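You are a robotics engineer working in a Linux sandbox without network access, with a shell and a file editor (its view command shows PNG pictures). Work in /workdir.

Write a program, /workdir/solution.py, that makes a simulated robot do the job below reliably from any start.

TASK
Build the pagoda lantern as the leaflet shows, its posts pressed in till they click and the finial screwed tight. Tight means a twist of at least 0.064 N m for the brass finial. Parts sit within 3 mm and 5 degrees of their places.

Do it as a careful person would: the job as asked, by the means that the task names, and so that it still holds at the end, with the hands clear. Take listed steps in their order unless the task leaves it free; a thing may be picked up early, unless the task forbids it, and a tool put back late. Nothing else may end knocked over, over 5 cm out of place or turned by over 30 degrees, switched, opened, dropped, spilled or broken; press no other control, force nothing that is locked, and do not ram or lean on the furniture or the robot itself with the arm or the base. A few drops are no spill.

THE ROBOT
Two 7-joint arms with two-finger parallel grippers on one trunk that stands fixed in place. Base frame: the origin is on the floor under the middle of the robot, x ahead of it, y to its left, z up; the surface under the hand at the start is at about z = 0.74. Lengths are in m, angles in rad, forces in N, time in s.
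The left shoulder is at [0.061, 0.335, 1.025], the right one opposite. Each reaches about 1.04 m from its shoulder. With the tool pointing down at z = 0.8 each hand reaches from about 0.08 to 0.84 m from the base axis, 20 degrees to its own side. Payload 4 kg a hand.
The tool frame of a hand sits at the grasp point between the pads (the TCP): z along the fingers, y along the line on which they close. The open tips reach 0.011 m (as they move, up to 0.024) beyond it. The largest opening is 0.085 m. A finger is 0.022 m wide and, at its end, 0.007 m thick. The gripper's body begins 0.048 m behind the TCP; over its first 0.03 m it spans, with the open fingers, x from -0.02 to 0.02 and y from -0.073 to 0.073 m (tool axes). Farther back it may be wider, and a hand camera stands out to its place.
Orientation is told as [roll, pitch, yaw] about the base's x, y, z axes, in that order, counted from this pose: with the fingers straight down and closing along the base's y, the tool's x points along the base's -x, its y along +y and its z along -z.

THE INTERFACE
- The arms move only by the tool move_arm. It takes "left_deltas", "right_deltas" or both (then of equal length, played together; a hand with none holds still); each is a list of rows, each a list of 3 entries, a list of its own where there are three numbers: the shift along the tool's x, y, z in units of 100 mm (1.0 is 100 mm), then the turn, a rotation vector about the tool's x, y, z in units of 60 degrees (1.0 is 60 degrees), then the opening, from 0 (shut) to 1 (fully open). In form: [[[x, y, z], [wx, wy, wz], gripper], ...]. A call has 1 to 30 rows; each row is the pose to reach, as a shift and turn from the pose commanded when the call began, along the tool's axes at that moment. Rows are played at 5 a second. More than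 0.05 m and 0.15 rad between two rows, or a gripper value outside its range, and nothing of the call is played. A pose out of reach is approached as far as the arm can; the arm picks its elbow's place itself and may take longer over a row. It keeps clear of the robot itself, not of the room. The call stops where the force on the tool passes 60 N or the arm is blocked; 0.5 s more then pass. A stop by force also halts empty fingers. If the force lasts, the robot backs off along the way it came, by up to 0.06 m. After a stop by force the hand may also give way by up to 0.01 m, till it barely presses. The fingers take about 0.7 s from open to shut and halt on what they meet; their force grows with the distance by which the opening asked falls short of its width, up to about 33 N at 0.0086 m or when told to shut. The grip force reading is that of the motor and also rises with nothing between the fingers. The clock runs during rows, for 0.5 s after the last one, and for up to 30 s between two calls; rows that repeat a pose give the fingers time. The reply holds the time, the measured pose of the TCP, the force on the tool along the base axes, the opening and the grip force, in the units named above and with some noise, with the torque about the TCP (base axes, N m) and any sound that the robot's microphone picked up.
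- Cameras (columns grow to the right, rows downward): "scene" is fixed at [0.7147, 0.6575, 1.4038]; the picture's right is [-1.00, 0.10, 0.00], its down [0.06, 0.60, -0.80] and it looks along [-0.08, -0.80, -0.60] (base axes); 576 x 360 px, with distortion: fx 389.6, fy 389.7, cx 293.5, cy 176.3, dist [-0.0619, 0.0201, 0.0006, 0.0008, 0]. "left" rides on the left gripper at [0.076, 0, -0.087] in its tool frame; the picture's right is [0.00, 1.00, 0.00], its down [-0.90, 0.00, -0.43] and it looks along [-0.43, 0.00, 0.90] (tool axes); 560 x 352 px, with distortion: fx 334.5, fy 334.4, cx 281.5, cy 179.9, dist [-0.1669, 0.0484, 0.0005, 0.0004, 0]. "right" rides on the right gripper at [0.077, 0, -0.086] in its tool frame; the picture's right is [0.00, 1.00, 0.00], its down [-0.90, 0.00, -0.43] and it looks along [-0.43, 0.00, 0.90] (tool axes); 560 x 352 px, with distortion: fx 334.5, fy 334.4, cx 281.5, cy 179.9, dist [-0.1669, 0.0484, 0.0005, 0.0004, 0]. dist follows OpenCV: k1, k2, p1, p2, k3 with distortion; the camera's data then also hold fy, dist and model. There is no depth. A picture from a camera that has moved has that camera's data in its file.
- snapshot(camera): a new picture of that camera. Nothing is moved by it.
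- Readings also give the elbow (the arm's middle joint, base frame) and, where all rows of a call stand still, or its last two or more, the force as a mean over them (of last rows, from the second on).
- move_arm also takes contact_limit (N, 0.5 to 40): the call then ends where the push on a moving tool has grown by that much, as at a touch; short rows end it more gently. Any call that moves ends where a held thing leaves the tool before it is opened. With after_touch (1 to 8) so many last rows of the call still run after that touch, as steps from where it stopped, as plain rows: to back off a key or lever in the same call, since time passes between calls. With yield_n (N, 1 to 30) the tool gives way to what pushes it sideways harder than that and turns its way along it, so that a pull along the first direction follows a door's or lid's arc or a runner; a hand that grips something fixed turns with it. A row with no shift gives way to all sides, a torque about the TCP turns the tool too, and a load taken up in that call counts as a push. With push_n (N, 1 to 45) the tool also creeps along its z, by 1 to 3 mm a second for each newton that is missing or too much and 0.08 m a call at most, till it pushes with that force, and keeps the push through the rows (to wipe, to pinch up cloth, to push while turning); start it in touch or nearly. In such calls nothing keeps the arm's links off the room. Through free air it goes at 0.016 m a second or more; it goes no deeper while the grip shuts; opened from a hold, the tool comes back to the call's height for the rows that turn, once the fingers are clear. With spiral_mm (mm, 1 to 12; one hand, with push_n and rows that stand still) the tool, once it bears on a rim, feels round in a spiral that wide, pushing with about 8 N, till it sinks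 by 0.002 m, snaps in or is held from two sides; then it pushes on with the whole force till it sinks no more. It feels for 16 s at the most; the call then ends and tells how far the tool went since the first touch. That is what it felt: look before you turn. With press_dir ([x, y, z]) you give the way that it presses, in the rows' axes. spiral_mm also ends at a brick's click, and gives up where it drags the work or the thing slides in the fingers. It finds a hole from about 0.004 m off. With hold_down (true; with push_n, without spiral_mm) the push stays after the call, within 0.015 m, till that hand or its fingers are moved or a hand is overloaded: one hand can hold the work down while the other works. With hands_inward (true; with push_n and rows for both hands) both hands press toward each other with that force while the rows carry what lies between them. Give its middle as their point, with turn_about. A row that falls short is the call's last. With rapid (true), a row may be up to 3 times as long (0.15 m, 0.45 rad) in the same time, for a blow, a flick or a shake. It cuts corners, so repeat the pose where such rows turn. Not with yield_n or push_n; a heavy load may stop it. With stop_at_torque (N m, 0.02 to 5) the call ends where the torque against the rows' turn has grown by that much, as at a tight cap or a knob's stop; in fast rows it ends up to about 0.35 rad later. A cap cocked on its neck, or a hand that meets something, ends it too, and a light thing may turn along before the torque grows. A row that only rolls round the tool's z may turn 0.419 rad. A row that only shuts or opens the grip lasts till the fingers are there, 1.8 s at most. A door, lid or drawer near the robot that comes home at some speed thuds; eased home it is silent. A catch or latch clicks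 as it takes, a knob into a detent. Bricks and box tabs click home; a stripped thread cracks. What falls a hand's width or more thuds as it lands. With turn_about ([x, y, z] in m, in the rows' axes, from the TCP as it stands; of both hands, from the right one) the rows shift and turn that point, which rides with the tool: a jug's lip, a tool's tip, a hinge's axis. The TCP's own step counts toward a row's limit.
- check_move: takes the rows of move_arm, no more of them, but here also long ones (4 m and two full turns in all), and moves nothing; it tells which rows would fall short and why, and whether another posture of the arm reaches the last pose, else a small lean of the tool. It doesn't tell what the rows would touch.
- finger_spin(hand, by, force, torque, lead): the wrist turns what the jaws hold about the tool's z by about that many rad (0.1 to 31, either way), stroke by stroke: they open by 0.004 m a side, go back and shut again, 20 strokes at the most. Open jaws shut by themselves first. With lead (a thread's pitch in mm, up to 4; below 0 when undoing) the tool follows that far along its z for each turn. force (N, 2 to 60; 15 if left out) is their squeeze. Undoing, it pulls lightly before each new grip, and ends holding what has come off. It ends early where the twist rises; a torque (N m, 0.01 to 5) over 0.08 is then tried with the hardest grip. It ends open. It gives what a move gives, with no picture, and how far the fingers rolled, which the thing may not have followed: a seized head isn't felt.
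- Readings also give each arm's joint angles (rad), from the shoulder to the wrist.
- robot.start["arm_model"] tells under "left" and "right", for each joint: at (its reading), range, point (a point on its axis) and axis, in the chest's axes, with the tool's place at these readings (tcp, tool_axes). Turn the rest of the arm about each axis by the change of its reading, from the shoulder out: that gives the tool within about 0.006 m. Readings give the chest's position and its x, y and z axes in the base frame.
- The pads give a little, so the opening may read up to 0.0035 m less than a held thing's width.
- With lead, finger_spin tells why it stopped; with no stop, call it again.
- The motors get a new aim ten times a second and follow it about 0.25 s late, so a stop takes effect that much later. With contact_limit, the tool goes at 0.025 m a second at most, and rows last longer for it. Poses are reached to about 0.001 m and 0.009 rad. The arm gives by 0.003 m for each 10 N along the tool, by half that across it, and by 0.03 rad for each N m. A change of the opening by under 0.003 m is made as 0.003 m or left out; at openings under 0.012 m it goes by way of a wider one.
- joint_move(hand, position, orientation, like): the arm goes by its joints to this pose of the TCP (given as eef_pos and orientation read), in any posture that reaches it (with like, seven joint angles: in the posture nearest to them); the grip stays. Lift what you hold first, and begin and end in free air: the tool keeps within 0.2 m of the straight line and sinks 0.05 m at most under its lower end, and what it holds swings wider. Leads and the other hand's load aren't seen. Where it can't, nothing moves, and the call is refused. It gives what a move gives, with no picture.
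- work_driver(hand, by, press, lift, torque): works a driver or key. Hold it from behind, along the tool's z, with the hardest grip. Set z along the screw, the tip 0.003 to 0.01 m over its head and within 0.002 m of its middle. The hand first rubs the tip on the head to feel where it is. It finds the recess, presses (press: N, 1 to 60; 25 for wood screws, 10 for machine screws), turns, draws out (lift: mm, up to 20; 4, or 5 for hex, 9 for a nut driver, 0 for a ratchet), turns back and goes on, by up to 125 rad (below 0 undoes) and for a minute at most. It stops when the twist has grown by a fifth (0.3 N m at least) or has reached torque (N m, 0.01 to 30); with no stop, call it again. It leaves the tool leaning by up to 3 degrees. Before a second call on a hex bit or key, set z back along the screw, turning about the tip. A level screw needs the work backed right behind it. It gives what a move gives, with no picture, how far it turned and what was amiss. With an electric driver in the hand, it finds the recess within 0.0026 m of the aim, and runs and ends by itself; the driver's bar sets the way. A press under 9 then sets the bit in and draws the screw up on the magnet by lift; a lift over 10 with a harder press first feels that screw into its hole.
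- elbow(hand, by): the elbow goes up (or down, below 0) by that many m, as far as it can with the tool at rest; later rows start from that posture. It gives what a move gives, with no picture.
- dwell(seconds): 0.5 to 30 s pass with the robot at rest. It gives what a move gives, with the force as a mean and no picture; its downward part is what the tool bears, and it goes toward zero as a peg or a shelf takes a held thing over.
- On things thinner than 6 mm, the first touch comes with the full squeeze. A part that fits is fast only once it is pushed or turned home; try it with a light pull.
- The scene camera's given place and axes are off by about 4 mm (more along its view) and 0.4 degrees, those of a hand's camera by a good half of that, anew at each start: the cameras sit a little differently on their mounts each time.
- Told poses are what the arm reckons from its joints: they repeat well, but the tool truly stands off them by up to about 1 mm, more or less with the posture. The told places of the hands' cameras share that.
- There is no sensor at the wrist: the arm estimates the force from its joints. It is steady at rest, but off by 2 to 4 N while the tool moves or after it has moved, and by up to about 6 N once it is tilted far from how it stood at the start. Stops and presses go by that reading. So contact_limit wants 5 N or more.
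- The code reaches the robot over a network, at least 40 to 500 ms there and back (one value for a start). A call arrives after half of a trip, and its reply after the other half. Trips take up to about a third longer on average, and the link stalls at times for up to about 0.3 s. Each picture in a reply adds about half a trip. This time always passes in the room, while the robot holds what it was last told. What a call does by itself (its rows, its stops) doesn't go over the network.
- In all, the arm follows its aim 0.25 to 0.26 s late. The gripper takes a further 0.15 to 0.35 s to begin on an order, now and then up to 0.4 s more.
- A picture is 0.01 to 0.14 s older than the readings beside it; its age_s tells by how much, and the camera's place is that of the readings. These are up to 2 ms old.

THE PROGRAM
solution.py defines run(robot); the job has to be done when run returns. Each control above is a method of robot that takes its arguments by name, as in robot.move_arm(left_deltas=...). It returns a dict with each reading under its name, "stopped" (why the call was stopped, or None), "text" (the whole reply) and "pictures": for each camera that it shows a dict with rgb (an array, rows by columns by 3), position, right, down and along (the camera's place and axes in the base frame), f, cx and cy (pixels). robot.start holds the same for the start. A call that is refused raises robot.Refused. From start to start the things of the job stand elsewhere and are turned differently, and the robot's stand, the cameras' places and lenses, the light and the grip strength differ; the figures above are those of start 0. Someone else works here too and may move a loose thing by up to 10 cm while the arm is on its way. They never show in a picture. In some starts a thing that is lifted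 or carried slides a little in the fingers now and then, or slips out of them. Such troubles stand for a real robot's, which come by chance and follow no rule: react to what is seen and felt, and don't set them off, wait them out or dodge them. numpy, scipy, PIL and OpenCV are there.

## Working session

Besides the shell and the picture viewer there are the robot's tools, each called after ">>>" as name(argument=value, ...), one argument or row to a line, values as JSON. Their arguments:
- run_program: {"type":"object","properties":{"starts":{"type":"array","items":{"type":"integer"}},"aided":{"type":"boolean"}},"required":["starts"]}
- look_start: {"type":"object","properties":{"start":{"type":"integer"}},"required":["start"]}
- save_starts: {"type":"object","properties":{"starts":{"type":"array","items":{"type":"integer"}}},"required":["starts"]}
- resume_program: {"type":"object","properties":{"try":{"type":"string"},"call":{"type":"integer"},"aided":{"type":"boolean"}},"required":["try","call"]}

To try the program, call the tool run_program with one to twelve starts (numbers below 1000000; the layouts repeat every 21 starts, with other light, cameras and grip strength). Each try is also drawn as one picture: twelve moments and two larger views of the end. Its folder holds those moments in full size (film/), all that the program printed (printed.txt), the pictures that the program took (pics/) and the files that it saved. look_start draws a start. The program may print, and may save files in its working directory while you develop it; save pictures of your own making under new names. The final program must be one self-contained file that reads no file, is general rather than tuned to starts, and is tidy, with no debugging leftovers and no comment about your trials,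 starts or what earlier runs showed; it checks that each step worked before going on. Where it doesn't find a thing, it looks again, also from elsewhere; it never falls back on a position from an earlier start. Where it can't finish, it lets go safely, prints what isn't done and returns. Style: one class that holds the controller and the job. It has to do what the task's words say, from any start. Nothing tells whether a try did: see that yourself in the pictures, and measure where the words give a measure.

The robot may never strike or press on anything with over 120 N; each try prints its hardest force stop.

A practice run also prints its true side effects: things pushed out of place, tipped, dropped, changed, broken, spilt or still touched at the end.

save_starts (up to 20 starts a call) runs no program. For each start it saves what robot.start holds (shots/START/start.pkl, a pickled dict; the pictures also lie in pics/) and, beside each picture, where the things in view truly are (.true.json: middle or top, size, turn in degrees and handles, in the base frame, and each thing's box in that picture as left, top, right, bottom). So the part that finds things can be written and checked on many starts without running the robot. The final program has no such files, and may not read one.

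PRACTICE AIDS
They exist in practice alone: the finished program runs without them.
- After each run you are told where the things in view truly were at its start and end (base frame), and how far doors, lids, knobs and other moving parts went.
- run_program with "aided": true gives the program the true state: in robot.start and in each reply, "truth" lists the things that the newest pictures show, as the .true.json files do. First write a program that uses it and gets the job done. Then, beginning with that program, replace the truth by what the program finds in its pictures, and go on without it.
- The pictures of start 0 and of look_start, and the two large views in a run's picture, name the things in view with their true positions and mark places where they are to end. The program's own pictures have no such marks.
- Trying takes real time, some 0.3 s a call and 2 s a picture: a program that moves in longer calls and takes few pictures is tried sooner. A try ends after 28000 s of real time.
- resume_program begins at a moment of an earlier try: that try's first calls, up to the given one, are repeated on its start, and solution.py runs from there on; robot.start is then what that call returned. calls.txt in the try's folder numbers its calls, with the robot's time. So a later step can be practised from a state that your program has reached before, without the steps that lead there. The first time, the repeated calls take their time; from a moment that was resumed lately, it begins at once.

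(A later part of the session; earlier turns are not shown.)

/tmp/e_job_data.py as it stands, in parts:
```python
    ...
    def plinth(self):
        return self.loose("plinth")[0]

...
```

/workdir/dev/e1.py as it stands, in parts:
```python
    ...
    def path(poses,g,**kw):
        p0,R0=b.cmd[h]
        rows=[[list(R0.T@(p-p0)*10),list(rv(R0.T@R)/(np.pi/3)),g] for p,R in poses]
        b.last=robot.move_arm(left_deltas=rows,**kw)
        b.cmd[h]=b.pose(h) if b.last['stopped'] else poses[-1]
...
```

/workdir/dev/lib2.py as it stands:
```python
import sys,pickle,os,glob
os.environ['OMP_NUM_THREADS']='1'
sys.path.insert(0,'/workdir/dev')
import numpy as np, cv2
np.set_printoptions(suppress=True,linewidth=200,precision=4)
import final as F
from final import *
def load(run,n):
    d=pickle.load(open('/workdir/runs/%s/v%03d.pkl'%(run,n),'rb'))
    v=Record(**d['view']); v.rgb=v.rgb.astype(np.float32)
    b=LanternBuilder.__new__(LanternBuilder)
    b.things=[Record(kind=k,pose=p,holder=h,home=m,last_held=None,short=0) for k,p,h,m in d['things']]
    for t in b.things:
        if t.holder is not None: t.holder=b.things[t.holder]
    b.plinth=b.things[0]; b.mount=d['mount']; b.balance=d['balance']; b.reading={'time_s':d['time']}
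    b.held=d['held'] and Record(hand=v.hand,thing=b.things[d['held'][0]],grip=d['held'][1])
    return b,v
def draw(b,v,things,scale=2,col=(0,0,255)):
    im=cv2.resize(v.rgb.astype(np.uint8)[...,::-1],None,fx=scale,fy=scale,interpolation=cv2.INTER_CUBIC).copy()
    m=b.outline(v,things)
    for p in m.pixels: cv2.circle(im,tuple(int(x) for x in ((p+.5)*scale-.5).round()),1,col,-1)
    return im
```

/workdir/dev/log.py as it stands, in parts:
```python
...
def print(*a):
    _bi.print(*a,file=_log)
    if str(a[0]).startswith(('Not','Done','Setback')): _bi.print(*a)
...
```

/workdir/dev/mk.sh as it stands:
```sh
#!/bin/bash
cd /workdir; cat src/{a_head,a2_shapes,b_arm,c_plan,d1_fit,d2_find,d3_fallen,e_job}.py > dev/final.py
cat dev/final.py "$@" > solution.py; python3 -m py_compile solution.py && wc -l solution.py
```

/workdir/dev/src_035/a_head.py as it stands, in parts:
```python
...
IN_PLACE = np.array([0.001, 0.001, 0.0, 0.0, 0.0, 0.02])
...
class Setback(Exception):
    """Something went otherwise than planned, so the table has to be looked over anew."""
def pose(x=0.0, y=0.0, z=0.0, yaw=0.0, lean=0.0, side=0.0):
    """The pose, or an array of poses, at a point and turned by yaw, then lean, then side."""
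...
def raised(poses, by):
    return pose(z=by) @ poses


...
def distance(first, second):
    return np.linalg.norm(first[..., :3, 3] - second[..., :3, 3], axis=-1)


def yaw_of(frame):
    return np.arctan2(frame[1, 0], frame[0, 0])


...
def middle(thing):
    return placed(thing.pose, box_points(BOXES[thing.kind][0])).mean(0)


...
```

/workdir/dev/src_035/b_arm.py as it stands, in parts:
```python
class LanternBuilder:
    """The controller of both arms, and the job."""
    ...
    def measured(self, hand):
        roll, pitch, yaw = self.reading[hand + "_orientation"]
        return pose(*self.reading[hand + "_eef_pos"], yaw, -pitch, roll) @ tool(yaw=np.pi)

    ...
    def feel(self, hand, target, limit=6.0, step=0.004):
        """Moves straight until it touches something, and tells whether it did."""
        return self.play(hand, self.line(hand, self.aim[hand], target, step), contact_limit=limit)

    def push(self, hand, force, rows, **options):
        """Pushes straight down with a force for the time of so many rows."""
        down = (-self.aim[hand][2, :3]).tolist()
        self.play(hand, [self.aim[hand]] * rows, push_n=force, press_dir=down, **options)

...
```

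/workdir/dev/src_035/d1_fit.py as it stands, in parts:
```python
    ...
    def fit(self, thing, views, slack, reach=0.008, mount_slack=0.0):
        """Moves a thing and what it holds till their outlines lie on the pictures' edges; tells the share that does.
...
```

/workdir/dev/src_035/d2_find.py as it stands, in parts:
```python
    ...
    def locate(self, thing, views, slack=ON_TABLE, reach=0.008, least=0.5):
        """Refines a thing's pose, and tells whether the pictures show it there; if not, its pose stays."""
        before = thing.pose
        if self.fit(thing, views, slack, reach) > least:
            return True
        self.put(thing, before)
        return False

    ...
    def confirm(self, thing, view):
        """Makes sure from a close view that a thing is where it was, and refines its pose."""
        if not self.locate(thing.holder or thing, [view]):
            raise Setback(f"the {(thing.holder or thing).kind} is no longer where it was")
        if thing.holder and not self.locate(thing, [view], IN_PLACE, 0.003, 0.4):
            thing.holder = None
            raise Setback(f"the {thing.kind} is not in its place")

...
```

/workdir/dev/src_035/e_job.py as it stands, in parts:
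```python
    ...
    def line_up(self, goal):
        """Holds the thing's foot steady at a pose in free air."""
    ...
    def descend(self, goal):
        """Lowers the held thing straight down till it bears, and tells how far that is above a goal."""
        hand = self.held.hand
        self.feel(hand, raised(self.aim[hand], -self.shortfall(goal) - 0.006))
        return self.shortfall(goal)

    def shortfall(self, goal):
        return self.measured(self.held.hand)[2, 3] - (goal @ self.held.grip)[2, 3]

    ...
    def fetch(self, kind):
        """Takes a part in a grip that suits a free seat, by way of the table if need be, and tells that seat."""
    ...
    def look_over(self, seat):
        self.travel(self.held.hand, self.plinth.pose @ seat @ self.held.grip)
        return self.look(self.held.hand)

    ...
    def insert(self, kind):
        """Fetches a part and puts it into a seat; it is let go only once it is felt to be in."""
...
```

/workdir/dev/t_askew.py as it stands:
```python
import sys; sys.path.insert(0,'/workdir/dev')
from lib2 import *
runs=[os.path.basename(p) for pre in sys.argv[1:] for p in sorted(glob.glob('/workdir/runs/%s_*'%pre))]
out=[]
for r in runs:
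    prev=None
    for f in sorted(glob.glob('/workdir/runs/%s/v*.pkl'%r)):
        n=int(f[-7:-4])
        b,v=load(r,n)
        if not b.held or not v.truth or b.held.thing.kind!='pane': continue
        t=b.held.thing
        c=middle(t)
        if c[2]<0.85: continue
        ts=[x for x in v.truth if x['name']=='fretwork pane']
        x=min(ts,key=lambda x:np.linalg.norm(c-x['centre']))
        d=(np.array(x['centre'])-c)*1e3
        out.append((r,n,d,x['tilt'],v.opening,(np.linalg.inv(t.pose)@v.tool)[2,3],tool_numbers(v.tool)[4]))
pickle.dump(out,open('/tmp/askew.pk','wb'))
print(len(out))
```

View /workdir/runs/035_start128/film.png

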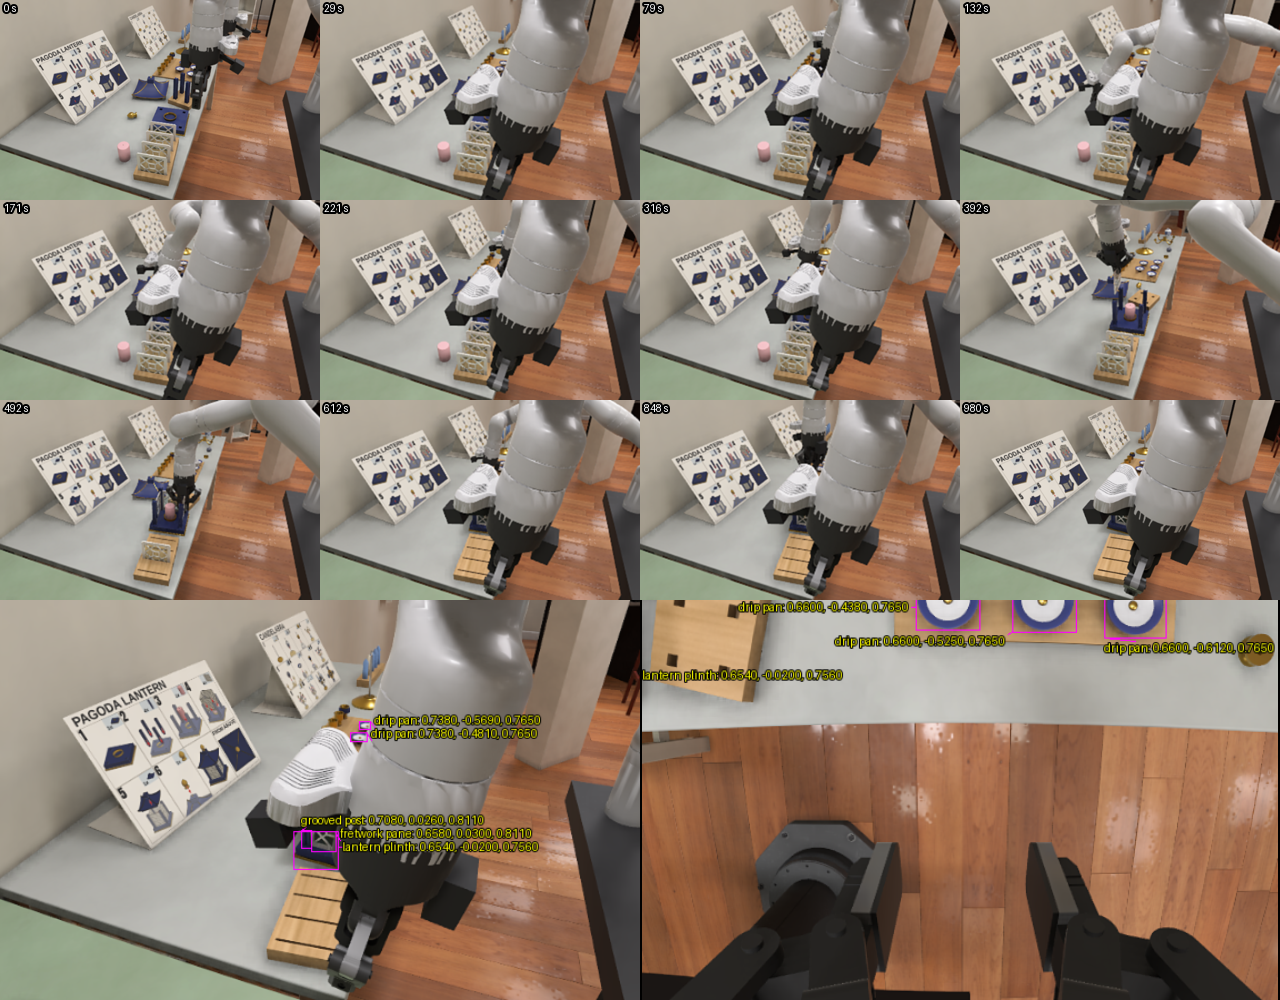

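```bash
cd /workdir; grep -B22 " 487.0   fit v45 pane q 0.30" runs/035_start136/log.txt | tail -7 | cut -c1-150; python3 dev/t_askew.py 026 027 031 035; cat > /tmp/a6.py <<'E'
import sys,time; sys.path.insert(0,'/workdir/dev')
from lib2 import *
out=pickle.load(open('/tmp/askew.pk','rb'))
res=[]
for k,(r,n,d,tilt,op,gz,lean) in enumerate(out):
    if abs(d[2])>2.5: continue
    b,v=load(r,n); t=b.held.thing; p=t.pose; c=middle(t)+d/1e3
    x=[x for x in v.truth if x['name']=='lantern plinth']
    if not x or not b.locate(b.plinth,[v]): continue
    e=b.plinth.pose[:3,3]-x[0]['centre']; e[2]=0
    ty=min([x for x in v.truth if x['name']=='fretwork pane'],key=lambda x:np.linalg.norm(c-x['centre']))['yaw']
    yerr=lambda:(np.degrees(yaw_of(t.pose))-ty+90)%180-90
    row=list(((middle(t)-c-e)@p[:3,:2])*1e3)+[yerr()]
    q=b.fit(t,[v],IN_PLACE,0.003)
    row+=list(((middle(t)-c-e)@p[:3,:2])*1e3)+[yerr(),q,lean]
    res.append(row)
    if abs(row[0])>2.2 or abs(row[1])>1.8: print(r,n,np.round(row,1))
res=np.array(res); print(len(res)); print(res.mean(0).round(2)); print(np.percentile(abs(res),[50,75,90,97],axis=0).round(1))
E
python3 /tmp/a6.py
```

```text
 469.9   fit v42 plinth q 0.84 d [ 0.2 -0.5 -0. ] err [-1.2 -0.2  0.5] tilt 0
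 469.9   fit v42 pane q 0.98 d [-0.4  0.3 -0. ] err [-0.8 -0.4 -0. ] tilt 0
 475.5   fit v43 pane block q 0.81 d [ 0.2 -0.4  0. ] err [-0.5 -0.4  0. ] tilt 0
 475.5   fit v43 pane q 0.88 d [-1.2  0.2 -0. ] err [-1.3 -0.2 -0. ] tilt 0
 481.9   fit v44 pane q 0.69 d [-1.4  1.6 -0. ] err [-3.6  2.1  0.2] tilt 0
 481.9 take pane left True cost 0.5 [0.594, 0.253, 0.819, -0.007, 0.1, -0.0] op 0.0032 cpu 55
 487.0   fit v45 pane q 0.30 d [-1.6 -2.3 -0.1] err [-11.3   1.3 -40.7] tilt 0
205
026_start56 66 [-3.  -0.5 -0.2 -2.5 -0.5 -0.1  0.9  0.1]
031_start80 41 [-0.8 -2.6  1.3 -0.4 -1.8 -0.1  1.   0.2]
031_start80 45 [-1.  -2.1  1.7 -0.2 -1.1  0.3  1.   0.1]
031_start80 49 [-0.8 -1.9  0.8 -0.1 -1.  -0.5  1.   0.1]
035_start128 45 [-0.7 -2.   0.6  0.  -1.2 -0.4  1.   0.1]
035_start136 45 [-2.2  2.3 -3.7 -2.2  0.9 -1.9  0.7  0.1]
181
[-0.03 -0.   -0.11  0.07 -0.05 -0.02  0.9   0.2 ]
[[0.5 0.6 0.6 0.3 0.5 0.4 0.9 0.2]
 [0.8 1.1 1.3 0.6 0.9 1.1 1.  0.3]
 [1.3 1.4 1.8 1.  1.3 1.6 1.  0.4]
 [1.9 1.8 2.  1.5 1.8 1.8 1.  0.5]]
```

```bash
cd /workdir; sed -e 's/if abs(d\[2\])>2.5: continue/if abs(d[2])<=2.5 or tilt>4: continue/; s/if abs(row\[0\])>2.2 or abs(row\[1\])>1.8: print(r,n,/print(r,n,d[2].round(),/' /tmp/a6.py > /tmp/a7.py; python3 /tmp/a7.py; sed -e 's/if abs(row\[0\])>2.2 or abs(row\[1\])>1.8:/if abs(row[3])>1.8 or abs(row[4])>1.8:/' /tmp/a6.py > /tmp/a8.py; python3 /tmp/a8.py; grep -B9 -A3 regrip runs/035_start13{2,5}/log.txt -h | grep -E "lower|regrip|descend|since" | cut -c1-130
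```

```text
026_start60 56 -4.0 [-0.8 -0.2  0.6 -0.3 -0.3  0.5  1.   0.2]
027_start68 35 -22.0 [ 0.8 -0.1 -1.6  0.7 -0.4 -2.4  0.5  0.5]
027_start69 41 -7.0 [-0.9  0.4 -1.5  0.2 -1.1  1.   0.9  0.1]
027_start70 41 -39.0 [-1.  -0.3 -1.1  2.3  0.4 -1.6  0.4  0.1]
027_start70 49 -4.0 [ 1.8  0.3 -1.7  1.7 -0.6 -0.3  1.   0.1]
027_start72 39 -6.0 [-0.7 -0.6  1.7  0.7  0.3  0.4  1.   0.1]
031_start81 43 -6.0 [ 0.2 -0.3  0.3  1.2 -1.  -0.8  0.6  0.3]
031_start81 47 -5.0 [-0.  -0.4 -0.  -0.5 -0.3  0.1  1.   0.1]
031_start86 47 -40.0 [1.1 2.8 1.  1.3 3.  1.3 0.5 0.1]
031_start86 48 -40.0 [-0.4  0.7  1.6 -1.8  1.   1.2  0.6  0.1]
031_start86 49 -41.0 [1.1 0.6 1.2 0.2 0.9 0.8 0.7 0.1]
031_start86 50 -40.0 [0.5 1.1 1.2 0.4 1.4 1.  0.6 0.1]
031_start86 61 -7.0 [ 0.1  1.   0.9 -1.   0.1 -0.3  1.   0.2]
031_start96 37 -5.0 [-0.3  0.8 -0.2 -0.6  0.8 -0.1  0.9  0.3]
035_start131 53 -3.0 [ 0.3  0.2 -2.  -0.3  0.1 -2.2  0.8  0.4]
035_start132 47 -3.0 [ 0.7 -2.4  1.7  0.2 -1.4  0.3  1.   0.1]
035_start132 68 -3.0 [-0.9 -1.   1.7  0.3  0.1  0.5  0.9  0.1]
035_start132 69 -3.0 [ 0.7 -0.1  0.5  0.4 -0.   0.4  0.9  0.1]
18
[ 0.13  0.13  0.23  0.28  0.16 -0.01  0.79  0.17]
[[0.7 0.5 1.2 0.5 0.5 0.6 0.9 0.1]
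 [0.9 0.9 1.7 1.1 1.  1.2 1.  0.2]
 [1.1 1.5 1.7 1.7 1.4 1.7 1.  0.3]
 [1.4 2.6 1.9 2.1 2.2 2.3 1.  0.4]]
026_start56 66 [-3.  -0.5 -0.2 -2.5 -0.5 -0.1  0.9  0.1]
026_start64 41 [-0.5 -1.5 -0.  -0.2 -2.   0.7  0.9  0.1]
026_start65 55 [-0.1  0.8 -0.7 -1.1  2.1  1.2  0.5  0.1]
026_start66 41 [ 0.2 -1.2  0.2  0.2 -1.9  1.2  0.9  0.1]
027_start71 62 [ 0.1  1.2 -0.4  0.2  1.9 -1.3  0.9  0.3]
031_start79 61 [ 1.4 -0.7 -1.3  1.9 -1.5 -0.1  0.8  0.1]
031_start80 37 [ 0.7  1.7 -1.3  0.7  1.8 -1.4  0.9  0.3]
031_start98 46 [ 0.4 -1.  -1.6  2.7 -1.1 -1.6  0.7  0.5]
035_start126 43 [ 0.3 -1.8  1.2  0.6 -2.   1.5  0.7  0.2]
035_start136 45 [-2.2  2.3 -3.7 -2.2  0.9 -1.9  0.7  0.1]
035_start136 59 [-0.3 -1.2  0.1 -1.5 -2.2 -1.6  0.9  0.1]
181
[-0.03 -0.   -0.11  0.07 -0.05 -0.02  0.9   0.2 ]
[[0.5 0.6 0.6 0.3 0.5 0.4 0.9 0.2]
 [0.8 1.1 1.3 0.6 0.9 1.1 1.  0.3]
 [1.3 1.4 1.8 1.  1.3 1.6 1.  0.4]
 [1.9 1.8 2.  1.5 1.8 1.8 1.  0.5]]
 479.9 call move_arm ['the left tool went since the first touch: [-0.0017, 0.0038, -0.0238]', 'stopped in row 3 (left hand): it sa
 481.2 descend short 77.7 off [-2.1 -3.9]
 482.7 descend short 76.3 off [-2.2 -3.9]
 482.7 lower pane short 76.3 [0.585, 0.134, 0.914, -1.629, 0.178, -0.009]
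 491.2 descend short -0.2 off [ 0.7 -0.6]
 506.6 regrip_pane op 0.0033
 621.4 call move_arm ['the left tool went since the first touch: [-0.0053, -0.002, -0.0242]', 'stopped in row 3 (left hand): it sa
 622.7 descend short 80.9 off [ 2.3 -1.7]
 624.0 descend short 80.6 off [ 2.3 -1.8]
 624.0 lower pane short 80.6 [0.626, 0.077, 0.917, -0.044, 0.189, -0.005]
 632.5 descend short 0.6 off [1.5 0.5]
 647.2 regrip_pane op 0.0033
 418.8 descend short 104.9 off [0.3 0.2]
 426.0 call move_arm ['the left tool went since the first touch: [-0.0057, 0.0009, -0.0069]', 'stopped in row 3 (left hand): it sa
 426.0 lower pane short 98.0 [0.577, -0.046, 0.935, -0.14, 0.199, -0.019]
 435.8 descend short 0.2 off [ 0.5 -0.4]
 450.9 regrip_pane op 0.0032
```

```bash
cd /workdir; sed -n 1,30p dev/t_miss.py | head -30; grep -n snapshot runs/035_start132/calls.txt | sed -n '47p'; grep -n snapshot runs/035_start133/calls.txt | sed -n '37p'; grep -E "take pane|lower pane" runs/035_start133/log.txt | head -2 | cut -c1-120; grep "v37 " runs/035_start133/log.txt | head -3| cut -c1-120; grep -c "" runs/035_start133/calls.txt
```

```text
import glob,re,sys,collections
tot=collections.Counter()
for f in sorted(glob.glob('/workdir/runs/02[03567]_*/log.txt')+glob.glob('/workdir/runs/02[89]_*/log.txt')+glob.glob('/workdir/runs/03*/log.txt')):
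    L=open(f).read().split('\n'); seq=None
    for i,l in enumerate(L):
        m=re.search(r'take (\w+) \w+ True',l)
        if m:
            if seq and any('S' in x for x in seq[1:]): print(f.split('/')[-2],*seq)
            seq=[m.group(1)]; tot[m.group(1)]+=1
        if seq:
            m=re.search(r'descend short (\S+)',l)
            if m: seq.append('d'+m.group(1))
            m=re.search(r'first touch: (\[.*?\])',l)
            if m: seq.append('S'+str([round(float(x)*1e3,1) for x in m.group(1)[1:-1].split(',')]).replace(' ',''))
            m=re.search(r'lower \w+ short (\S+)',l)
            if m: seq.append('='+m.group(1)+';')
            if l.startswith('Setback'): seq.append(l[9:40])
    if seq and any('S' in x for x in seq[1:]): print(f.split('/')[-2],*seq)
print(tot)
180:180 410.8 s snapshot
173:173 396.2 s snapshot
 362.0 take pane left True cost 2.9 [0.609, 0.348, 0.836, -0.142, 0.3, -0.0] op 0.0032 cpu 44
 387.9 lower pane short 0.1 [0.726, 0.077, 0.854, -1.446, 0.295, -0.001]
 396.0   fit v37 pane block q 0.82 d [-0.7  0.  -0. ] err [-1.2 -0.2 -0. ] tilt 0
 396.0   fit v37 pane q 0.89 d [ 0.2 -0.1  0. ] err [-0.6 -1.  -0. ] tilt 0
382
```

```bash
cd /workdir; grep -n snapshot runs/035_start133/calls.txt | sed -n '35p'; python3 dev/mkresume.py 035_start133 35 stop; cat > dev/exp_snag.py <<'E'

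def _ins(s,kind):
    seat=s.fetch(kind); t=s.held.thing; h=s.held.hand
    offs=[(0,0,0),(2,0,0),(-2,0,0),(3,0,0),(-3,0,0),(0,1.5,0),(0,-1.5,0),(0,2.3,0),(0,-2.3,0),(2,1.5,0),(-2,-1.5,0),(2,-1.5,0),(-2,1.5,0),(0,1,2),(0,-1,2),(1.5,0,-3),(0,3,0),(0,-3,0),(4,0,0),(-4,0,0)]
    for o in offs:
        v=s.look_over(seat); g0=s.held.grip; s.locate(t,[v],IN_PLACE,0.003); s.held.grip=np.linalg.inv(t.pose)@v.tool
        p0=s.plinth.pose; s.confirm(s.plinth,v)
        note='EXP %s plinthmoved %.1f gripmoved %.1f:'%(o,distance(p0,s.plinth.pose)*1e3,distance(g0,s.held.grip)*1e3)
        goal=s.plinth.pose@seat@pose(o[0]/1e3,o[1]/1e3,0,np.radians(o[2]))
        s.line_up(raised(goal,0.115))
        s.feel(h,raised(goal@s.held.grip,0.08)); note+=' d%.0f'%(s.shortfall(goal)*1e3)
        for f in (6,10,14):
            if s.shortfall(goal)>0.09:
                s.push(h,f,5); note+=' p%d->%.0f'%(f,s.shortfall(goal)*1e3)
        if s.shortfall(goal)>0.09:
            s.push(h,8,3,spiral_mm=3); note+=' S->%.0f'%(s.shortfall(goal)*1e3)
        if s.shortfall(goal)<0.09:
            note+=' end %.0f'%(s.descend(goal)*1e3)
        note+=' off %s'%((np.linalg.inv(s.plinth.pose@seat)@s.measured(h)@np.linalg.inv(s.held.grip))[:2,3]*1e3).round(1)
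        print(note)
    raise Setback('end of experiment')
LanternBuilder.insert=_ins
E
dev/mk.sh dev/log.py dev/resume_tail.py dev/exp_snag.py
```

```text
163:163 367.1 s snapshot
1584 solution.py
```

```bash
cd /workdir && ls && cat dev/mk.sh && cat dev/exp_snag.py && wc -l src/*.py
```

```text
__pycache__
dev
pics
runs
sheet.py
shots
solution.py
src
start0
view
#!/bin/bash
cd /workdir; cat src/{a_head,a2_shapes,b_arm,c_plan,d1_fit,d2_find,d3_fallen,e_job}.py > dev/final.py
cat dev/final.py "$@" > solution.py; python3 -m py_compile solution.py && wc -l solution.py

def _ins(s,kind):
    seat=s.fetch(kind); t=s.held.thing; h=s.held.hand
    offs=[(0,0,0),(2,0,0),(-2,0,0),(3,0,0),(-3,0,0),(0,1.5,0),(0,-1.5,0),(0,2.3,0),(0,-2.3,0),(2,1.5,0),(-2,-1.5,0),(2,-1.5,0),(-2,1.5,0),(0,1,2),(0,-1,2),(1.5,0,-3),(0,3,0),(0,-3,0),(4,0,0),(-4,0,0)]
    for o in offs:
        v=s.look_over(seat); g0=s.held.grip; s.locate(t,[v],IN_PLACE,0.003); s.held.grip=np.linalg.inv(t.pose)@v.tool
        p0=s.plinth.pose; s.confirm(s.plinth,v)
        note='EXP %s plinthmoved %.1f gripmoved %.1f:'%(o,distance(p0,s.plinth.pose)*1e3,distance(g0,s.held.grip)*1e3)
        goal=s.plinth.pose@seat@pose(o[0]/1e3,o[1]/1e3,0,np.radians(o[2]))
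        s.line_up(raised(goal,0.115))
        s.feel(h,raised(goal@s.held.grip,0.08)); note+=' d%.0f'%(s.shortfall(goal)*1e3)
        for f in (6,10,14):
            if s.shortfall(goal)>0.09:
                s.push(h,f,5); note+=' p%d->%.0f'%(f,s.shortfall(goal)*1e3)
        if s.shortfall(goal)>0.09:
            s.push(h,8,3,spiral_mm=3); note+=' S->%.0f'%(s.shortfall(goal)*1e3)
        if s.shortfall(goal)<0.09:
            note+=' end %.0f'%(s.descend(goal)*1e3)
        note+=' off %s'%((np.linalg.inv(s.plinth.pose@seat)@s.measured(h)@np.linalg.inv(s.held.grip))[:2,3]*1e3).round(1)
        print(note)
    raise Setback('end of experiment')
LanternBuilder.insert=_ins
  130 src/a2_shapes.py
  213 src/a_head.py
  138 src/b_arm.py
  254 src/c_plan.py
  127 src/d1_fit.py
  157 src/d2_find.py
   74 src/d3_fallen.py
  378 src/e_job.py
 1471 total
```

```bash
cd /workdir && cat src/e_job.py
```

```text
    # ---------------------------------------------------------------- handling the parts

    def take(self, plan):
        """Looks at a thing from just above and grips it there; tells whether the plan still suited it."""
        hand, thing, rule = plan.hand, plan.thing, GRIPS[plan.thing.kind]
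        expected = thing.pose @ plan.grip
        self.travel(hand, raised(expected, 0.045), rule.gap)
        self.confirm(thing, self.look(hand))
        target = thing.pose @ plan.grip
        if distance(target, expected) > 0.008 or abs(target[:3, :3] - expected[:3, :3]).max() > 0.15:
            return False
        self.move(hand, raised(target, self.aim[hand][2, 3] - target[2, 3]))
        if all(self.feel(hand, target, 7.0, 0.005) and self.aim[hand][2, 3] > target[2, 3] + 0.002 for _ in range(2)):
            raise Setback(f"something is in the way of the {thing.kind}")
        error = np.linalg.inv(target) @ self.measured(hand)
        if abs(self.jaws(hand, 0.0) - rule.width) > min(0.005, 0.65 * rule.width):
            self.jaws(hand, rule.gap)
            raise Setback(f"the fingers missed the {thing.kind}")
        self.held = Record(hand=hand, thing=thing, origin=thing.pose, holder=thing.holder, slide=plan.slide,
                           grip=plan.grip @ pose(error[0, 3], 0.0, error[2, 3], lean=error[2, 0]))
        thing.holder = None
        self.gauge(self.look(hand))
        return True

    def gauge(self, view, may_have_slid=False):
        """Measures in a picture how the held thing sits in the hand; its height changes only for a clear slide."""
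        thing, before = self.held.thing, self.held.thing.pose
        if not (may_have_slid and self.locate(thing, [view], SLIDING) and before[2, 3] - thing.pose[2, 3] > 0.0022):
            thing.pose = before
            self.locate(thing, [view], IN_PLACE, 0.003)
        self.held.grip = np.linalg.inv(thing.pose) @ view.tool

    def let_go(self, where):
        """Opens the jaws round a thing that has come to rest at a pose, and lifts the hand off it."""
        hand, thing, self.held = self.held.hand, self.held.thing, None
        thing.pose, thing.last_held = where, where[:2, 3]
        self.jaws(hand, GRIPS[thing.kind].gap)
        self.move(hand, raised(self.aim[hand], 0.045), 0.015)

    def line_up(self, goal):
        """Holds the thing's foot steady at a pose in free air."""
        hand, grip = self.held.hand, self.held.grip
        self.move(hand, goal @ grip)
        for _ in range(3):
            error = goal[:3, 3] - (self.measured(hand) @ np.linalg.inv(grip))[:3, 3]
            if np.hypot(*error[:2]) < 0.0004:
                break
            self.play(hand, [pose(*(0.8 * error)) @ self.aim[hand]] * 2)

    def descend(self, goal):
        """Lowers the held thing straight down till it bears, and tells how far that is above a goal."""
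        hand = self.held.hand
        self.feel(hand, raised(self.aim[hand], -self.shortfall(goal) - 0.006))
        return self.shortfall(goal)

    def shortfall(self, goal):
        return self.measured(self.held.hand)[2, 3] - (goal @ self.held.grip)[2, 3]

    def lower(self, goal, entry=0.0, snag=np.inf, push=6):
        """Lowers the held thing into a goal, feeling round at its mouth if need be; tells how far it stays above."""
        self.line_up(raised(goal, entry + self.held.slide + 0.004))
        if self.descend(goal) > snag:
            self.push(self.held.hand, push, 5)
        if self.shortfall(goal) > snag:
            self.push(self.held.hand, push, 3, spiral_mm=5)
        for _ in range(2):
            if 0.015 < self.shortfall(goal) < entry - 0.015:
                self.descend(goal)
        return self.shortfall(goal)

    def set_down(self, goal):
        """Carries the held thing to a pose on the table or in its block, and leaves it there."""
        self.travel(self.held.hand, goal @ self.held.grip)
        if self.held.thing.kind in ("post", "pane") and upright(goal):
            self.lower(goal, 0.02, 0.009)
        else:
            self.lower(goal)
        self.let_go(goal)

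    def put_aside(self, thing, stopovers, later):
        """Puts a thing down at the stopover that costs least in all; tells whether there is a way."""
        plan = self.plan([thing], stopovers, self.things, later)
        if plan and self.take(plan):
            self.set_down(stopovers[plan.goal])
        return plan is not None

    def fetch(self, kind):
        """Takes a part in a grip that suits a free seat, by way of the table if need be, and tells that seat."""
        for _ in range(8):
            parts = self.loose(kind, self.things)
            strays = [part for part in parts if part.holder is None]
            plan = self.next_plan(strays or parts, self.things)
            if strays and (plan is None or (plan.cost > STOPOVER + 1 and kind == "votive")):
                goals = self.plinth.pose @ np.concatenate(self.free_seats(kind, self.things))
                others = [other for other in self.things if other is not strays[0]]
                if self.put_aside(strays[0], *self.stopovers(strays[0], goals, others)):
                    continue
            if plan is None and all(np.linalg.norm(middle(stray) - middle(self.plinth)) > 0.12 for stray in strays):
                plan = self.next_plan(parts, self.things)
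            if plan is None:
                break
            if kind == "roof":
                self.confirm(self.plinth, self.view_of(plan.hand, self.plinth))
            if self.take(plan):
                return plan.seat
        raise Setback(f"the hands can't bring the {kind} to its place")

    def look_over(self, seat):
        self.travel(self.held.hand, self.plinth.pose @ seat @ self.held.grip)
        return self.look(self.held.hand)

    def aim_at(self, seat):
        """Carries the held part above a seat, looks at both, and tells where that seat truly is."""
        kind = self.held.thing.kind
        view = self.look_over(seat)
        if kind == "pane" and self.hangs_askew(view):
            view = self.regrip_pane(seat)
        if kind in ("votive", "roof", "finial"):
            self.gauge(view, may_have_slid=True)
        if kind == "finial":
            roof = next(thing for thing in self.things if thing.kind == "roof")
            self.confirm(roof, view)
            return pose(*(roof.pose[:2, 3] - self.plinth.pose[:2, 3])) @ self.plinth.pose @ seat
        if kind != "roof":
            self.confirm(self.plinth, view)
        return self.plinth.pose @ seat

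    def sound_post(self, goal):
        """Touches the plinth beside a socket with the held post, to learn how far it has slid in the fingers."""
        beside = pose(*0.25 * (self.plinth.pose[:2, 3] - goal[:2, 3]), PARTS["post"].entry) @ goal
        self.move(self.held.hand, raised(self.aim[self.held.hand], 0.025), 0.01)
        self.held.grip = pose(z=self.lower(beside)) @ self.held.grip

    def gauge_swing(self, view):
        """Measures in a picture how far the held post has swung about the line on which the fingers close."""
        post, pads = self.held.thing, view.tool @ pose(z=fingertip(GRIPS["post"].width) - PAD)
        swung = pads @ pose(lean=np.arange(-12, 13) / 60) @ np.linalg.inv(pads) @ post.pose
        self.best_fit(post, swung, [view], IN_PLACE, 0.002)
        self.held.grip = np.linalg.inv(post.pose) @ view.tool

    def hangs_askew(self, view):
        """Whether a picture shows the held pane hanging aslant from the fingertips, rather than as it was gripped."""
        pane, square = self.held.thing, self.held.thing.pose
        tips = (self.held.grip @ pose(z=fingertip(GRIPS["pane"].width)))[2, 3]
        hanging = square @ pose(z=tips + 0.003, side=[-0.26, 0.26]) @ pose(z=-BOXES["pane"][0][3])
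        share = self.best_fit(pane, hanging, [view], 0.4 * ANYHOW, 0.005)
        pane.pose = square
        return share > self.fit(pane, [view], IN_PLACE, 0.003) + 0.15

    def regrip_pane(self, seat):
        """Stands the held pane on the table between the fingers, and takes it square and at its full depth again.

        It is then carried back above its seat and measured there in a picture, which is returned.
        """
        held, hand = self.held, self.held.hand
        others = [thing for thing in self.things if thing is not held.thing]
        places = pose(*self.spots(others, 4).T[:, :, None], TABLE, np.arange(16) * np.pi / 8).reshape(-1, 4, 4)
        place = places[self.handling("pane", places, held.grip[None], others)[HANDS.index(hand)].argmin()]
        slide, held.slide = held.slide, held.slide + SLIDE
        self.travel(hand, place @ held.grip)
        self.descend(place)
        self.push(hand, 6, 3)
        for step in (0.008, np.inf):
            self.jaws(hand, 0.013)
            self.trim(hand, 1.0)
            self.move(hand, raised(place @ held.grip, max(self.shortfall(place) - step, 0)), 0.005)
            self.jaws(hand, 0.0)
        held.grip, held.slide = np.linalg.inv(place) @ self.measured(hand), slide
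        view = self.look_over(seat)
        self.locate(held.thing, [view])
        held.grip = np.linalg.inv(held.thing.pose) @ view.tool
        return view

    def insert(self, kind):
        """Fetches a part and puts it into a seat; it is let go only once it is felt to be in."""
        seat, rule = self.fetch(kind), PARTS[kind]
        part = self.held.thing
        for _ in range(4):
            goal = self.aim_at(seat)
            self.clicked = False
            short = self.lower(goal, rule.entry, rule.snag, rule.push)
            if -0.004 < short < rule.short or self.clicked:
                part.holder, part.home = self.plinth, kind == "post" and self.clicked
                part.short = THREAD_LENGTH if kind == "finial" else short
                self.let_go(goal)
                return
            if kind == "post":
                self.sound_post(self.plinth.pose @ seat)
                self.travel(self.held.hand, raised(self.held.origin, 0.02) @ self.held.grip)
                self.gauge_swing(self.look(self.held.hand))
            elif kind == "pane":
                self.regrip_pane(seat)
        raise Setback(f"the {kind} doesn't go into its place")

    def press(self, part, forces):
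        """Presses on a part's top with shut fingers, harder until it clicks; tells how far it stood too high."""
        top = placed(part.pose, np.array([[0, 0, BOXES[part.kind][0][3]]]))[0]
        yaws = np.arange(-6, 7) / 4
        if part.kind == "pane":
            yaws = yaw_of(part.pose) + np.array([-0.7, 0.0, 0.7, np.pi - 0.7, np.pi, np.pi + 0.7])
        yaw, lean = (a.ravel() for a in np.meshgrid(yaws, [0.0, 0.15, 0.25, 0.35, 0.45]))
        tip = pose(np.where(lean > 0, PAD - 0.001, 0.0), 0.0, -fingertip(0.0))
        hand, target = self.easiest(tool(*top, yaw, lean) @ tip, [other for other in self.things if other is not part])
        self.travel(hand, raised(target, 0.02 if part.kind == "post" else 0.05), 0.0)
        self.clicked = False
        self.feel(hand, raised(target, -0.008), 6.0, 0.003)
        height = self.measured(hand)[2, 3] - target[2, 3]
        for force in forces:
            if height > -0.004 and not self.clicked:
                self.push(hand, force, 6)
        give = GIVE * abs(self.reading[hand + "_contact_force"][2])
        self.move(hand, raised(target, max(height, 0) + give + 0.02), 0.01)
        self.trim(hand, 1.0)
        if height < -0.004:
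            part.holder = None
            raise Setback(f"the {part.kind} is not in its place")
        return height

    # ---------------------------------------------------------------- the steps of the job

    def bring_plinth_into_reach(self):
        """Slides the empty plinth a little by its ring if one of its sides is out of reach."""
        if self.rehearse(self.plinth.pose)[0] < 4.5:
            return
        for place in self.plinth_places()[:25]:
            if self.plan([self.plinth], place[None], self.things) and self.rehearse(place)[0] < 4:
                break
        else:
            return
        for _ in range(3):
            plan = self.plan([self.plinth], place[None], self.things)
            if plan and self.take(plan):
                self.move(plan.hand, raised(self.aim[plan.hand], 0.002))
                self.move(plan.hand, raised(place @ self.held.grip, 0.002), 0.005)
                self.feel(plan.hand, raised(place @ self.held.grip, -0.001))
                self.let_go(place)
                self.confirm(self.plinth, self.look(plan.hand))
                if self.rehearse(self.plinth.pose)[0] < 6:
                    return

    def clear_finial(self):
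        """Lays the finial aside beforehand if the finished lantern would be in the way of the hand."""
        finial = self.loose("finial", self.things)[0]
        later = [thing for thing in self.rehearse(self.plinth.pose)[1] if thing.kind != "finial"]
        for _ in range(3):
            stopovers, cost = self.stopovers(finial, self.plinth.pose @ seats("finial")[0], later)
            waiting = self.plan([finial], stopovers, later, cost)
            now = self.plan([finial], stopovers, self.things, cost)
            if now is None or (waiting and waiting.cost < now.cost + 1):
                return
            self.put_aside(finial, stopovers, cost)

    def active_hand(self):
        return max(HANDS, key=lambda hand: distance(self.aim[hand], self.rest_pose(hand)))

    def finish_post(self, post):
        """Presses a post in till it clicks."""
        self.press(post, (15, 25, 35, 45))
        if not self.clicked:
            raise Setback("a post doesn't click")

    def finish_pane(self, pane):
        """Checks a pane, and pushes it down its grooves if it was let go above its seat."""
        self.finish_resting(pane)
        if pane.short > 0.002 and not any(self.press(pane, (8,)) < 0.002 for _ in range(3)):
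            raise Setback("a pane doesn't go down its grooves")

    def finish_finial(self, finial):
        """Runs the finial down in strokes about its own axis, for which the tool may lean, and tightens it."""
        rule, stroke = GRIPS["finial"], 1.05
        hand = self.nearest_hand(finial)
        facing = self.bearing(hand, finial.pose)

        def grip(yaw, lean):
            point = finial.pose[:3, 3] + rule.height * UP
            return tool(*point, facing + yaw, lean) @ pose(z=PAD - fingertip(rule.width))

        def least_lean(yaws, rise):
            for lean in np.arange(13) / 20:
                if np.isfinite(self.strain(hand, raised(grip(yaws, lean), rise))).all():
                    return lean
            raise Setback("the finial is out of reach")

        def turn(yaw, lean, **options):
            now = tool_numbers(self.aim[hand], facing)[3:5] - (facing, 0)
            count = int(np.hypot(yaw - now[0], lean - now[1]) / 0.13) + 1
            first, *others = grip(*np.linspace(now, (yaw, lean), count + 1)[1:].T)
            return self.play(hand, [*self.line(hand, self.aim[hand], first), *others], **options)

        lean = max(least_lean(np.array([-stroke, stroke]), 0.01), least_lean(0.0, 0.05))
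        self.travel(hand, raised(grip(0.0, lean), 0.045), rule.gap)
        self.confirm(finial, self.look(hand))
        self.move(hand, raised(grip(0.0, lean), 0.04))
        self.feel(hand, grip(0.0, lean), 7.0)
        for _ in range(50):
            turn(stroke, lean)
            self.trim(hand, 0.5)
            if self.jaws(hand, 0.021) < 0.0235:
                finial.holder = None
                raise Setback("the finial is off its stud")
            stopped = turn(-stroke, lean, stop_at_torque=0.15)
            advance = (stroke + facing - tool_numbers(self.aim[hand], facing)[3]) * THREAD_PITCH / (2 * np.pi)
            finial.pose = raised(finial.pose, -np.clip(finial.short, 0, advance))
            finial.short -= advance
            self.jaws(hand, rule.gap)
            if finial.short < THREAD_PITCH * (0.5 if stopped else -0.1):
                turn(0.0, least_lean(0.0, 0.0))
                if self.tighten(hand) and self.tighten(hand):
                    turn(0.0, lean)
                    return
        raise Setback("the finial doesn't come tight")

    def tighten(self, hand):
        """Twists the finial on, and tells whether it stood firm against more than the twist wanted."""
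        stopped = self.call("finger_spin", hand=hand, by=0.7, lead=THREAD_PITCH * 1e3, torque=TIGHT)
        self.aim[hand] = self.measured(hand)
        return stopped and "torque asked for" in self.reading["stopped"]

    def finish_resting(self, part):
        """Checks that a part which has just been let go is seen in its place."""
        self.confirm(part, self.look(self.active_hand()))

    def assemble(self):
        """Goes on with the leaflet's steps from wherever the lantern has got to."""
        if len(self.group(self.plinth)) == 1:
            self.bring_plinth_into_reach()
        if self.loose("roof", self.things):
            self.clear_finial()
        finishes = {"post": self.finish_post, "pane": self.finish_pane, "finial": self.finish_finial}
        for kind in PARTS:
            while not all(thing.home for thing in self.things if thing.kind == kind):
                part = next((part for part in self.group(self.plinth) if part.kind == kind and not part.home), None)
                if part is None:
                    self.insert(kind)
                else:
                    finishes.get(kind, self.finish_resting)(part)
                    part.home = True

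    def free_hands(self):
        """Puts back what is held or, failing that, sets it down where it is."""
        held = self.held
        if held:
            try:
                self.set_down(held.origin)
                held.thing.holder = held.holder
            finally:
                if self.held:
                    self.descend(held.origin)
                    self.let_go(self.measured(held.hand) @ np.linalg.inv(held.grip))

    def undone(self):
        return [thing.kind for thing in self.things if thing.kind in PARTS and not thing.home]

    def build(self):
        """Does the job, looking the table over anew after each setback, and leaves the hands empty and clear."""
        setbacks = []
        while self.undone() and setbacks.count(len(self.undone())) < PATIENCE:
            try:
                if self.bare is None:
                    for hand in HANDS:
                        self.swing(hand, self.rest_pose(hand))
                self.free_hands()
                self.survey(len(setbacks))
                self.assemble()
            except (Setback, self.robot.Refused) as trouble:
                print("Setback:", trouble)
                setbacks.append(len(self.undone()))
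        for step in (self.free_hands, lambda: self.rest("left"), lambda: self.rest("right")):
            try:
                step()
            except (Setback, self.robot.Refused) as trouble:
                print("Setback:", trouble)
        print("Not done: " + ", ".join(self.undone()) if self.undone() else "Done: the lantern is built.")


def run(robot):
    LanternBuilder(robot).build()
```

>>> resume_program(
  try="035_start133",
  call=163,
  aided=true,
)

```text
start 133: the program ran to its end; ended at 625 s after 148 calls; force stops 0; side effects: lant pane0 is still touched; picture: runs/036_start133/film.png
truly, at the start (base frame, m): lantern plinth middle [0.676, 0.069, 0.756], turned -84.0 degrees; fretwork pane middle [0.614, 0.348, 0.793], turned -8.0 degrees; fretwork pane middle [0.607, 0.298, 0.793], turned -8.0 degrees; fretwork pane middle [0.599, 0.249, 0.793], turned -8.0 degrees; fretwork pane middle [0.592, 0.199, 0.793], turned -8.0 degrees; pink votive middle [0.718, 0.296, 0.77], turned 146.0 degrees; pagoda roof middle [0.743, -0.141, 0.784], turned -78.0 degrees; grooved post middle [0.538, -0.167, 0.808], turned -88.0 degrees; grooved post middle [0.541, -0.227, 0.808], turned -88.0 degrees; grooved post middle [0.601, -0.224, 0.808], turned -88.0 degrees; grooved post middle [0.598, -0.165, 0.808], turned -88.0 degrees; brass finial middle [0.79, 0.242, 0.754], turned -110.0 degrees; post block middle [0.569, -0.196, 0.751], turned -88.0 degrees; drip pan middle [0.61, -0.338, 0.765], turned -90.0 degrees; pane block middle [0.603, 0.273, 0.753], turned -98.0 degrees; drip pan middle [0.61, -0.425, 0.765], turned -90.0 degrees
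truly, at the end (base frame, m): lantern plinth middle [0.674, 0.071, 0.756], turned -82.0 degrees; fretwork pane middle [0.721, 0.097, 0.908], turned -80.0 degrees; fretwork pane middle [0.607, 0.298, 0.793], turned -8.0 degrees; fretwork pane middle [0.599, 0.249, 0.793], turned -8.0 degrees; fretwork pane middle [0.592, 0.199, 0.793], turned -8.0 degrees; pink votive middle [0.674, 0.071, 0.794], turned 144.0 degrees; pagoda roof middle [0.743, -0.141, 0.784], turned -78.0 degrees; grooved post middle [0.731, 0.029, 0.811], turned 7.0 degrees; grooved post middle [0.717, 0.128, 0.811], turned 7.0 degrees; grooved post middle [0.632, 0.015, 0.811], turned -82.0 degrees; grooved post middle [0.618, 0.114, 0.811], turned -82.0 degrees; brass finial middle [0.79, 0.242, 0.754], turned -110.0 degrees; drip pan middle [0.61, -0.425, 0.765], turned -90.0 degrees; pane block middle [0.603, 0.273, 0.753], turned -98.0 degrees; drip pan middle [0.61, -0.512, 0.765], turned -90.0 degrees; drip pan middle [0.61, -0.338, 0.765], turned -90.0 degrees
Setback end of experiment
```

```bash
cd /workdir && grep EXP runs/036*/log.txt runs/036*/printed.txt | cut -c1-220
```

```text
runs/036_start133/log.txt:EXP (0, 0, 0) plinthmoved 0.7 gripmoved 0.0: d100 p6->90 p10->78 end 33 off [-0.6 -0.1]
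runs/036_start133/log.txt:EXP (2, 0, 0) plinthmoved 0.8 gripmoved 0.1: d103 p6->102 p10->101 p14->77 end 0 off [0.8 1.3]
runs/036_start133/log.txt:EXP (-2, 0, 0) plinthmoved 0.9 gripmoved 0.0: d106 p6->106 p10->105 p14->103 S->98 off [1.3 2.5]
runs/036_start133/log.txt:EXP (3, 0, 0) plinthmoved 0.1 gripmoved 2.2: d98 p6->98 p10->97 p14->94 S->85 end 84 off [9.1 0.8]
runs/036_start133/log.txt:EXP (-3, 0, 0) plinthmoved 2.8 gripmoved 2.1: d90 end 90 off [-2.9  0.3]
runs/036_start133/log.txt:EXP (0, 1.5, 0) plinthmoved 0.2 gripmoved 0.1: d88 end 88 off [-0.6  0.9]
runs/036_start133/log.txt:EXP (0, -1.5, 0) plinthmoved 0.3 gripmoved 0.0: d90 end 90 off [ 0.  -2.2]
runs/036_start133/log.txt:EXP (0, 2.3, 0) plinthmoved 0.3 gripmoved 0.0: d88 end 88 off [0.3 2.2]
runs/036_start133/log.txt:EXP (0, -2.3, 0) plinthmoved 0.4 gripmoved 0.0: d89 end 89 off [ 0.6 -2.6]
runs/036_start133/log.txt:EXP (2, 1.5, 0) plinthmoved 0.4 gripmoved 0.0: d86 end 86 off [2.6 1.6]
runs/036_start133/log.txt:EXP (-2, -1.5, 0) plinthmoved 0.2 gripmoved 0.0: d88 end 88 off [-1.9 -0.4]
runs/036_start133/log.txt:EXP (2, -1.5, 0) plinthmoved 0.3 gripmoved 0.1: d88 end 88 off [ 2.6 -2.1]
runs/036_start133/log.txt:EXP (-2, 1.5, 0) plinthmoved 0.1 gripmoved 0.0: d88 end 88 off [-2.1  1.8]
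runs/036_start133/log.txt:EXP (0, 1, 2) plinthmoved 0.3 gripmoved 0.0: d86 end 86 off [0.6 1.2]
runs/036_start133/log.txt:EXP (0, -1, 2) plinthmoved 0.2 gripmoved 0.0: d88 end 88 off [ 0.1 -0.8]
runs/036_start133/log.txt:EXP (1.5, 0, -3) plinthmoved 0.1 gripmoved 0.0: d86 end 85 off [ 2.1 -0.4]
runs/036_start133/log.txt:EXP (0, 3, 0) plinthmoved 0.1 gripmoved 0.0: d86 end 86 off [0.5 3.3]
runs/036_start133/log.txt:EXP (0, -3, 0) plinthmoved 0.2 gripmoved 0.0: d88 end 88 off [ 0.6 -3.2]
runs/036_start133/log.txt:EXP (4, 0, 0) plinthmoved 0.0 gripmoved 0.1: d84 end 84 off [ 3.4 -0.1]
runs/036_start133/log.txt:EXP (-4, 0, 0) plinthmoved 0.1 gripmoved 0.0: d88 end 88 off [-4.2  0.3]
```

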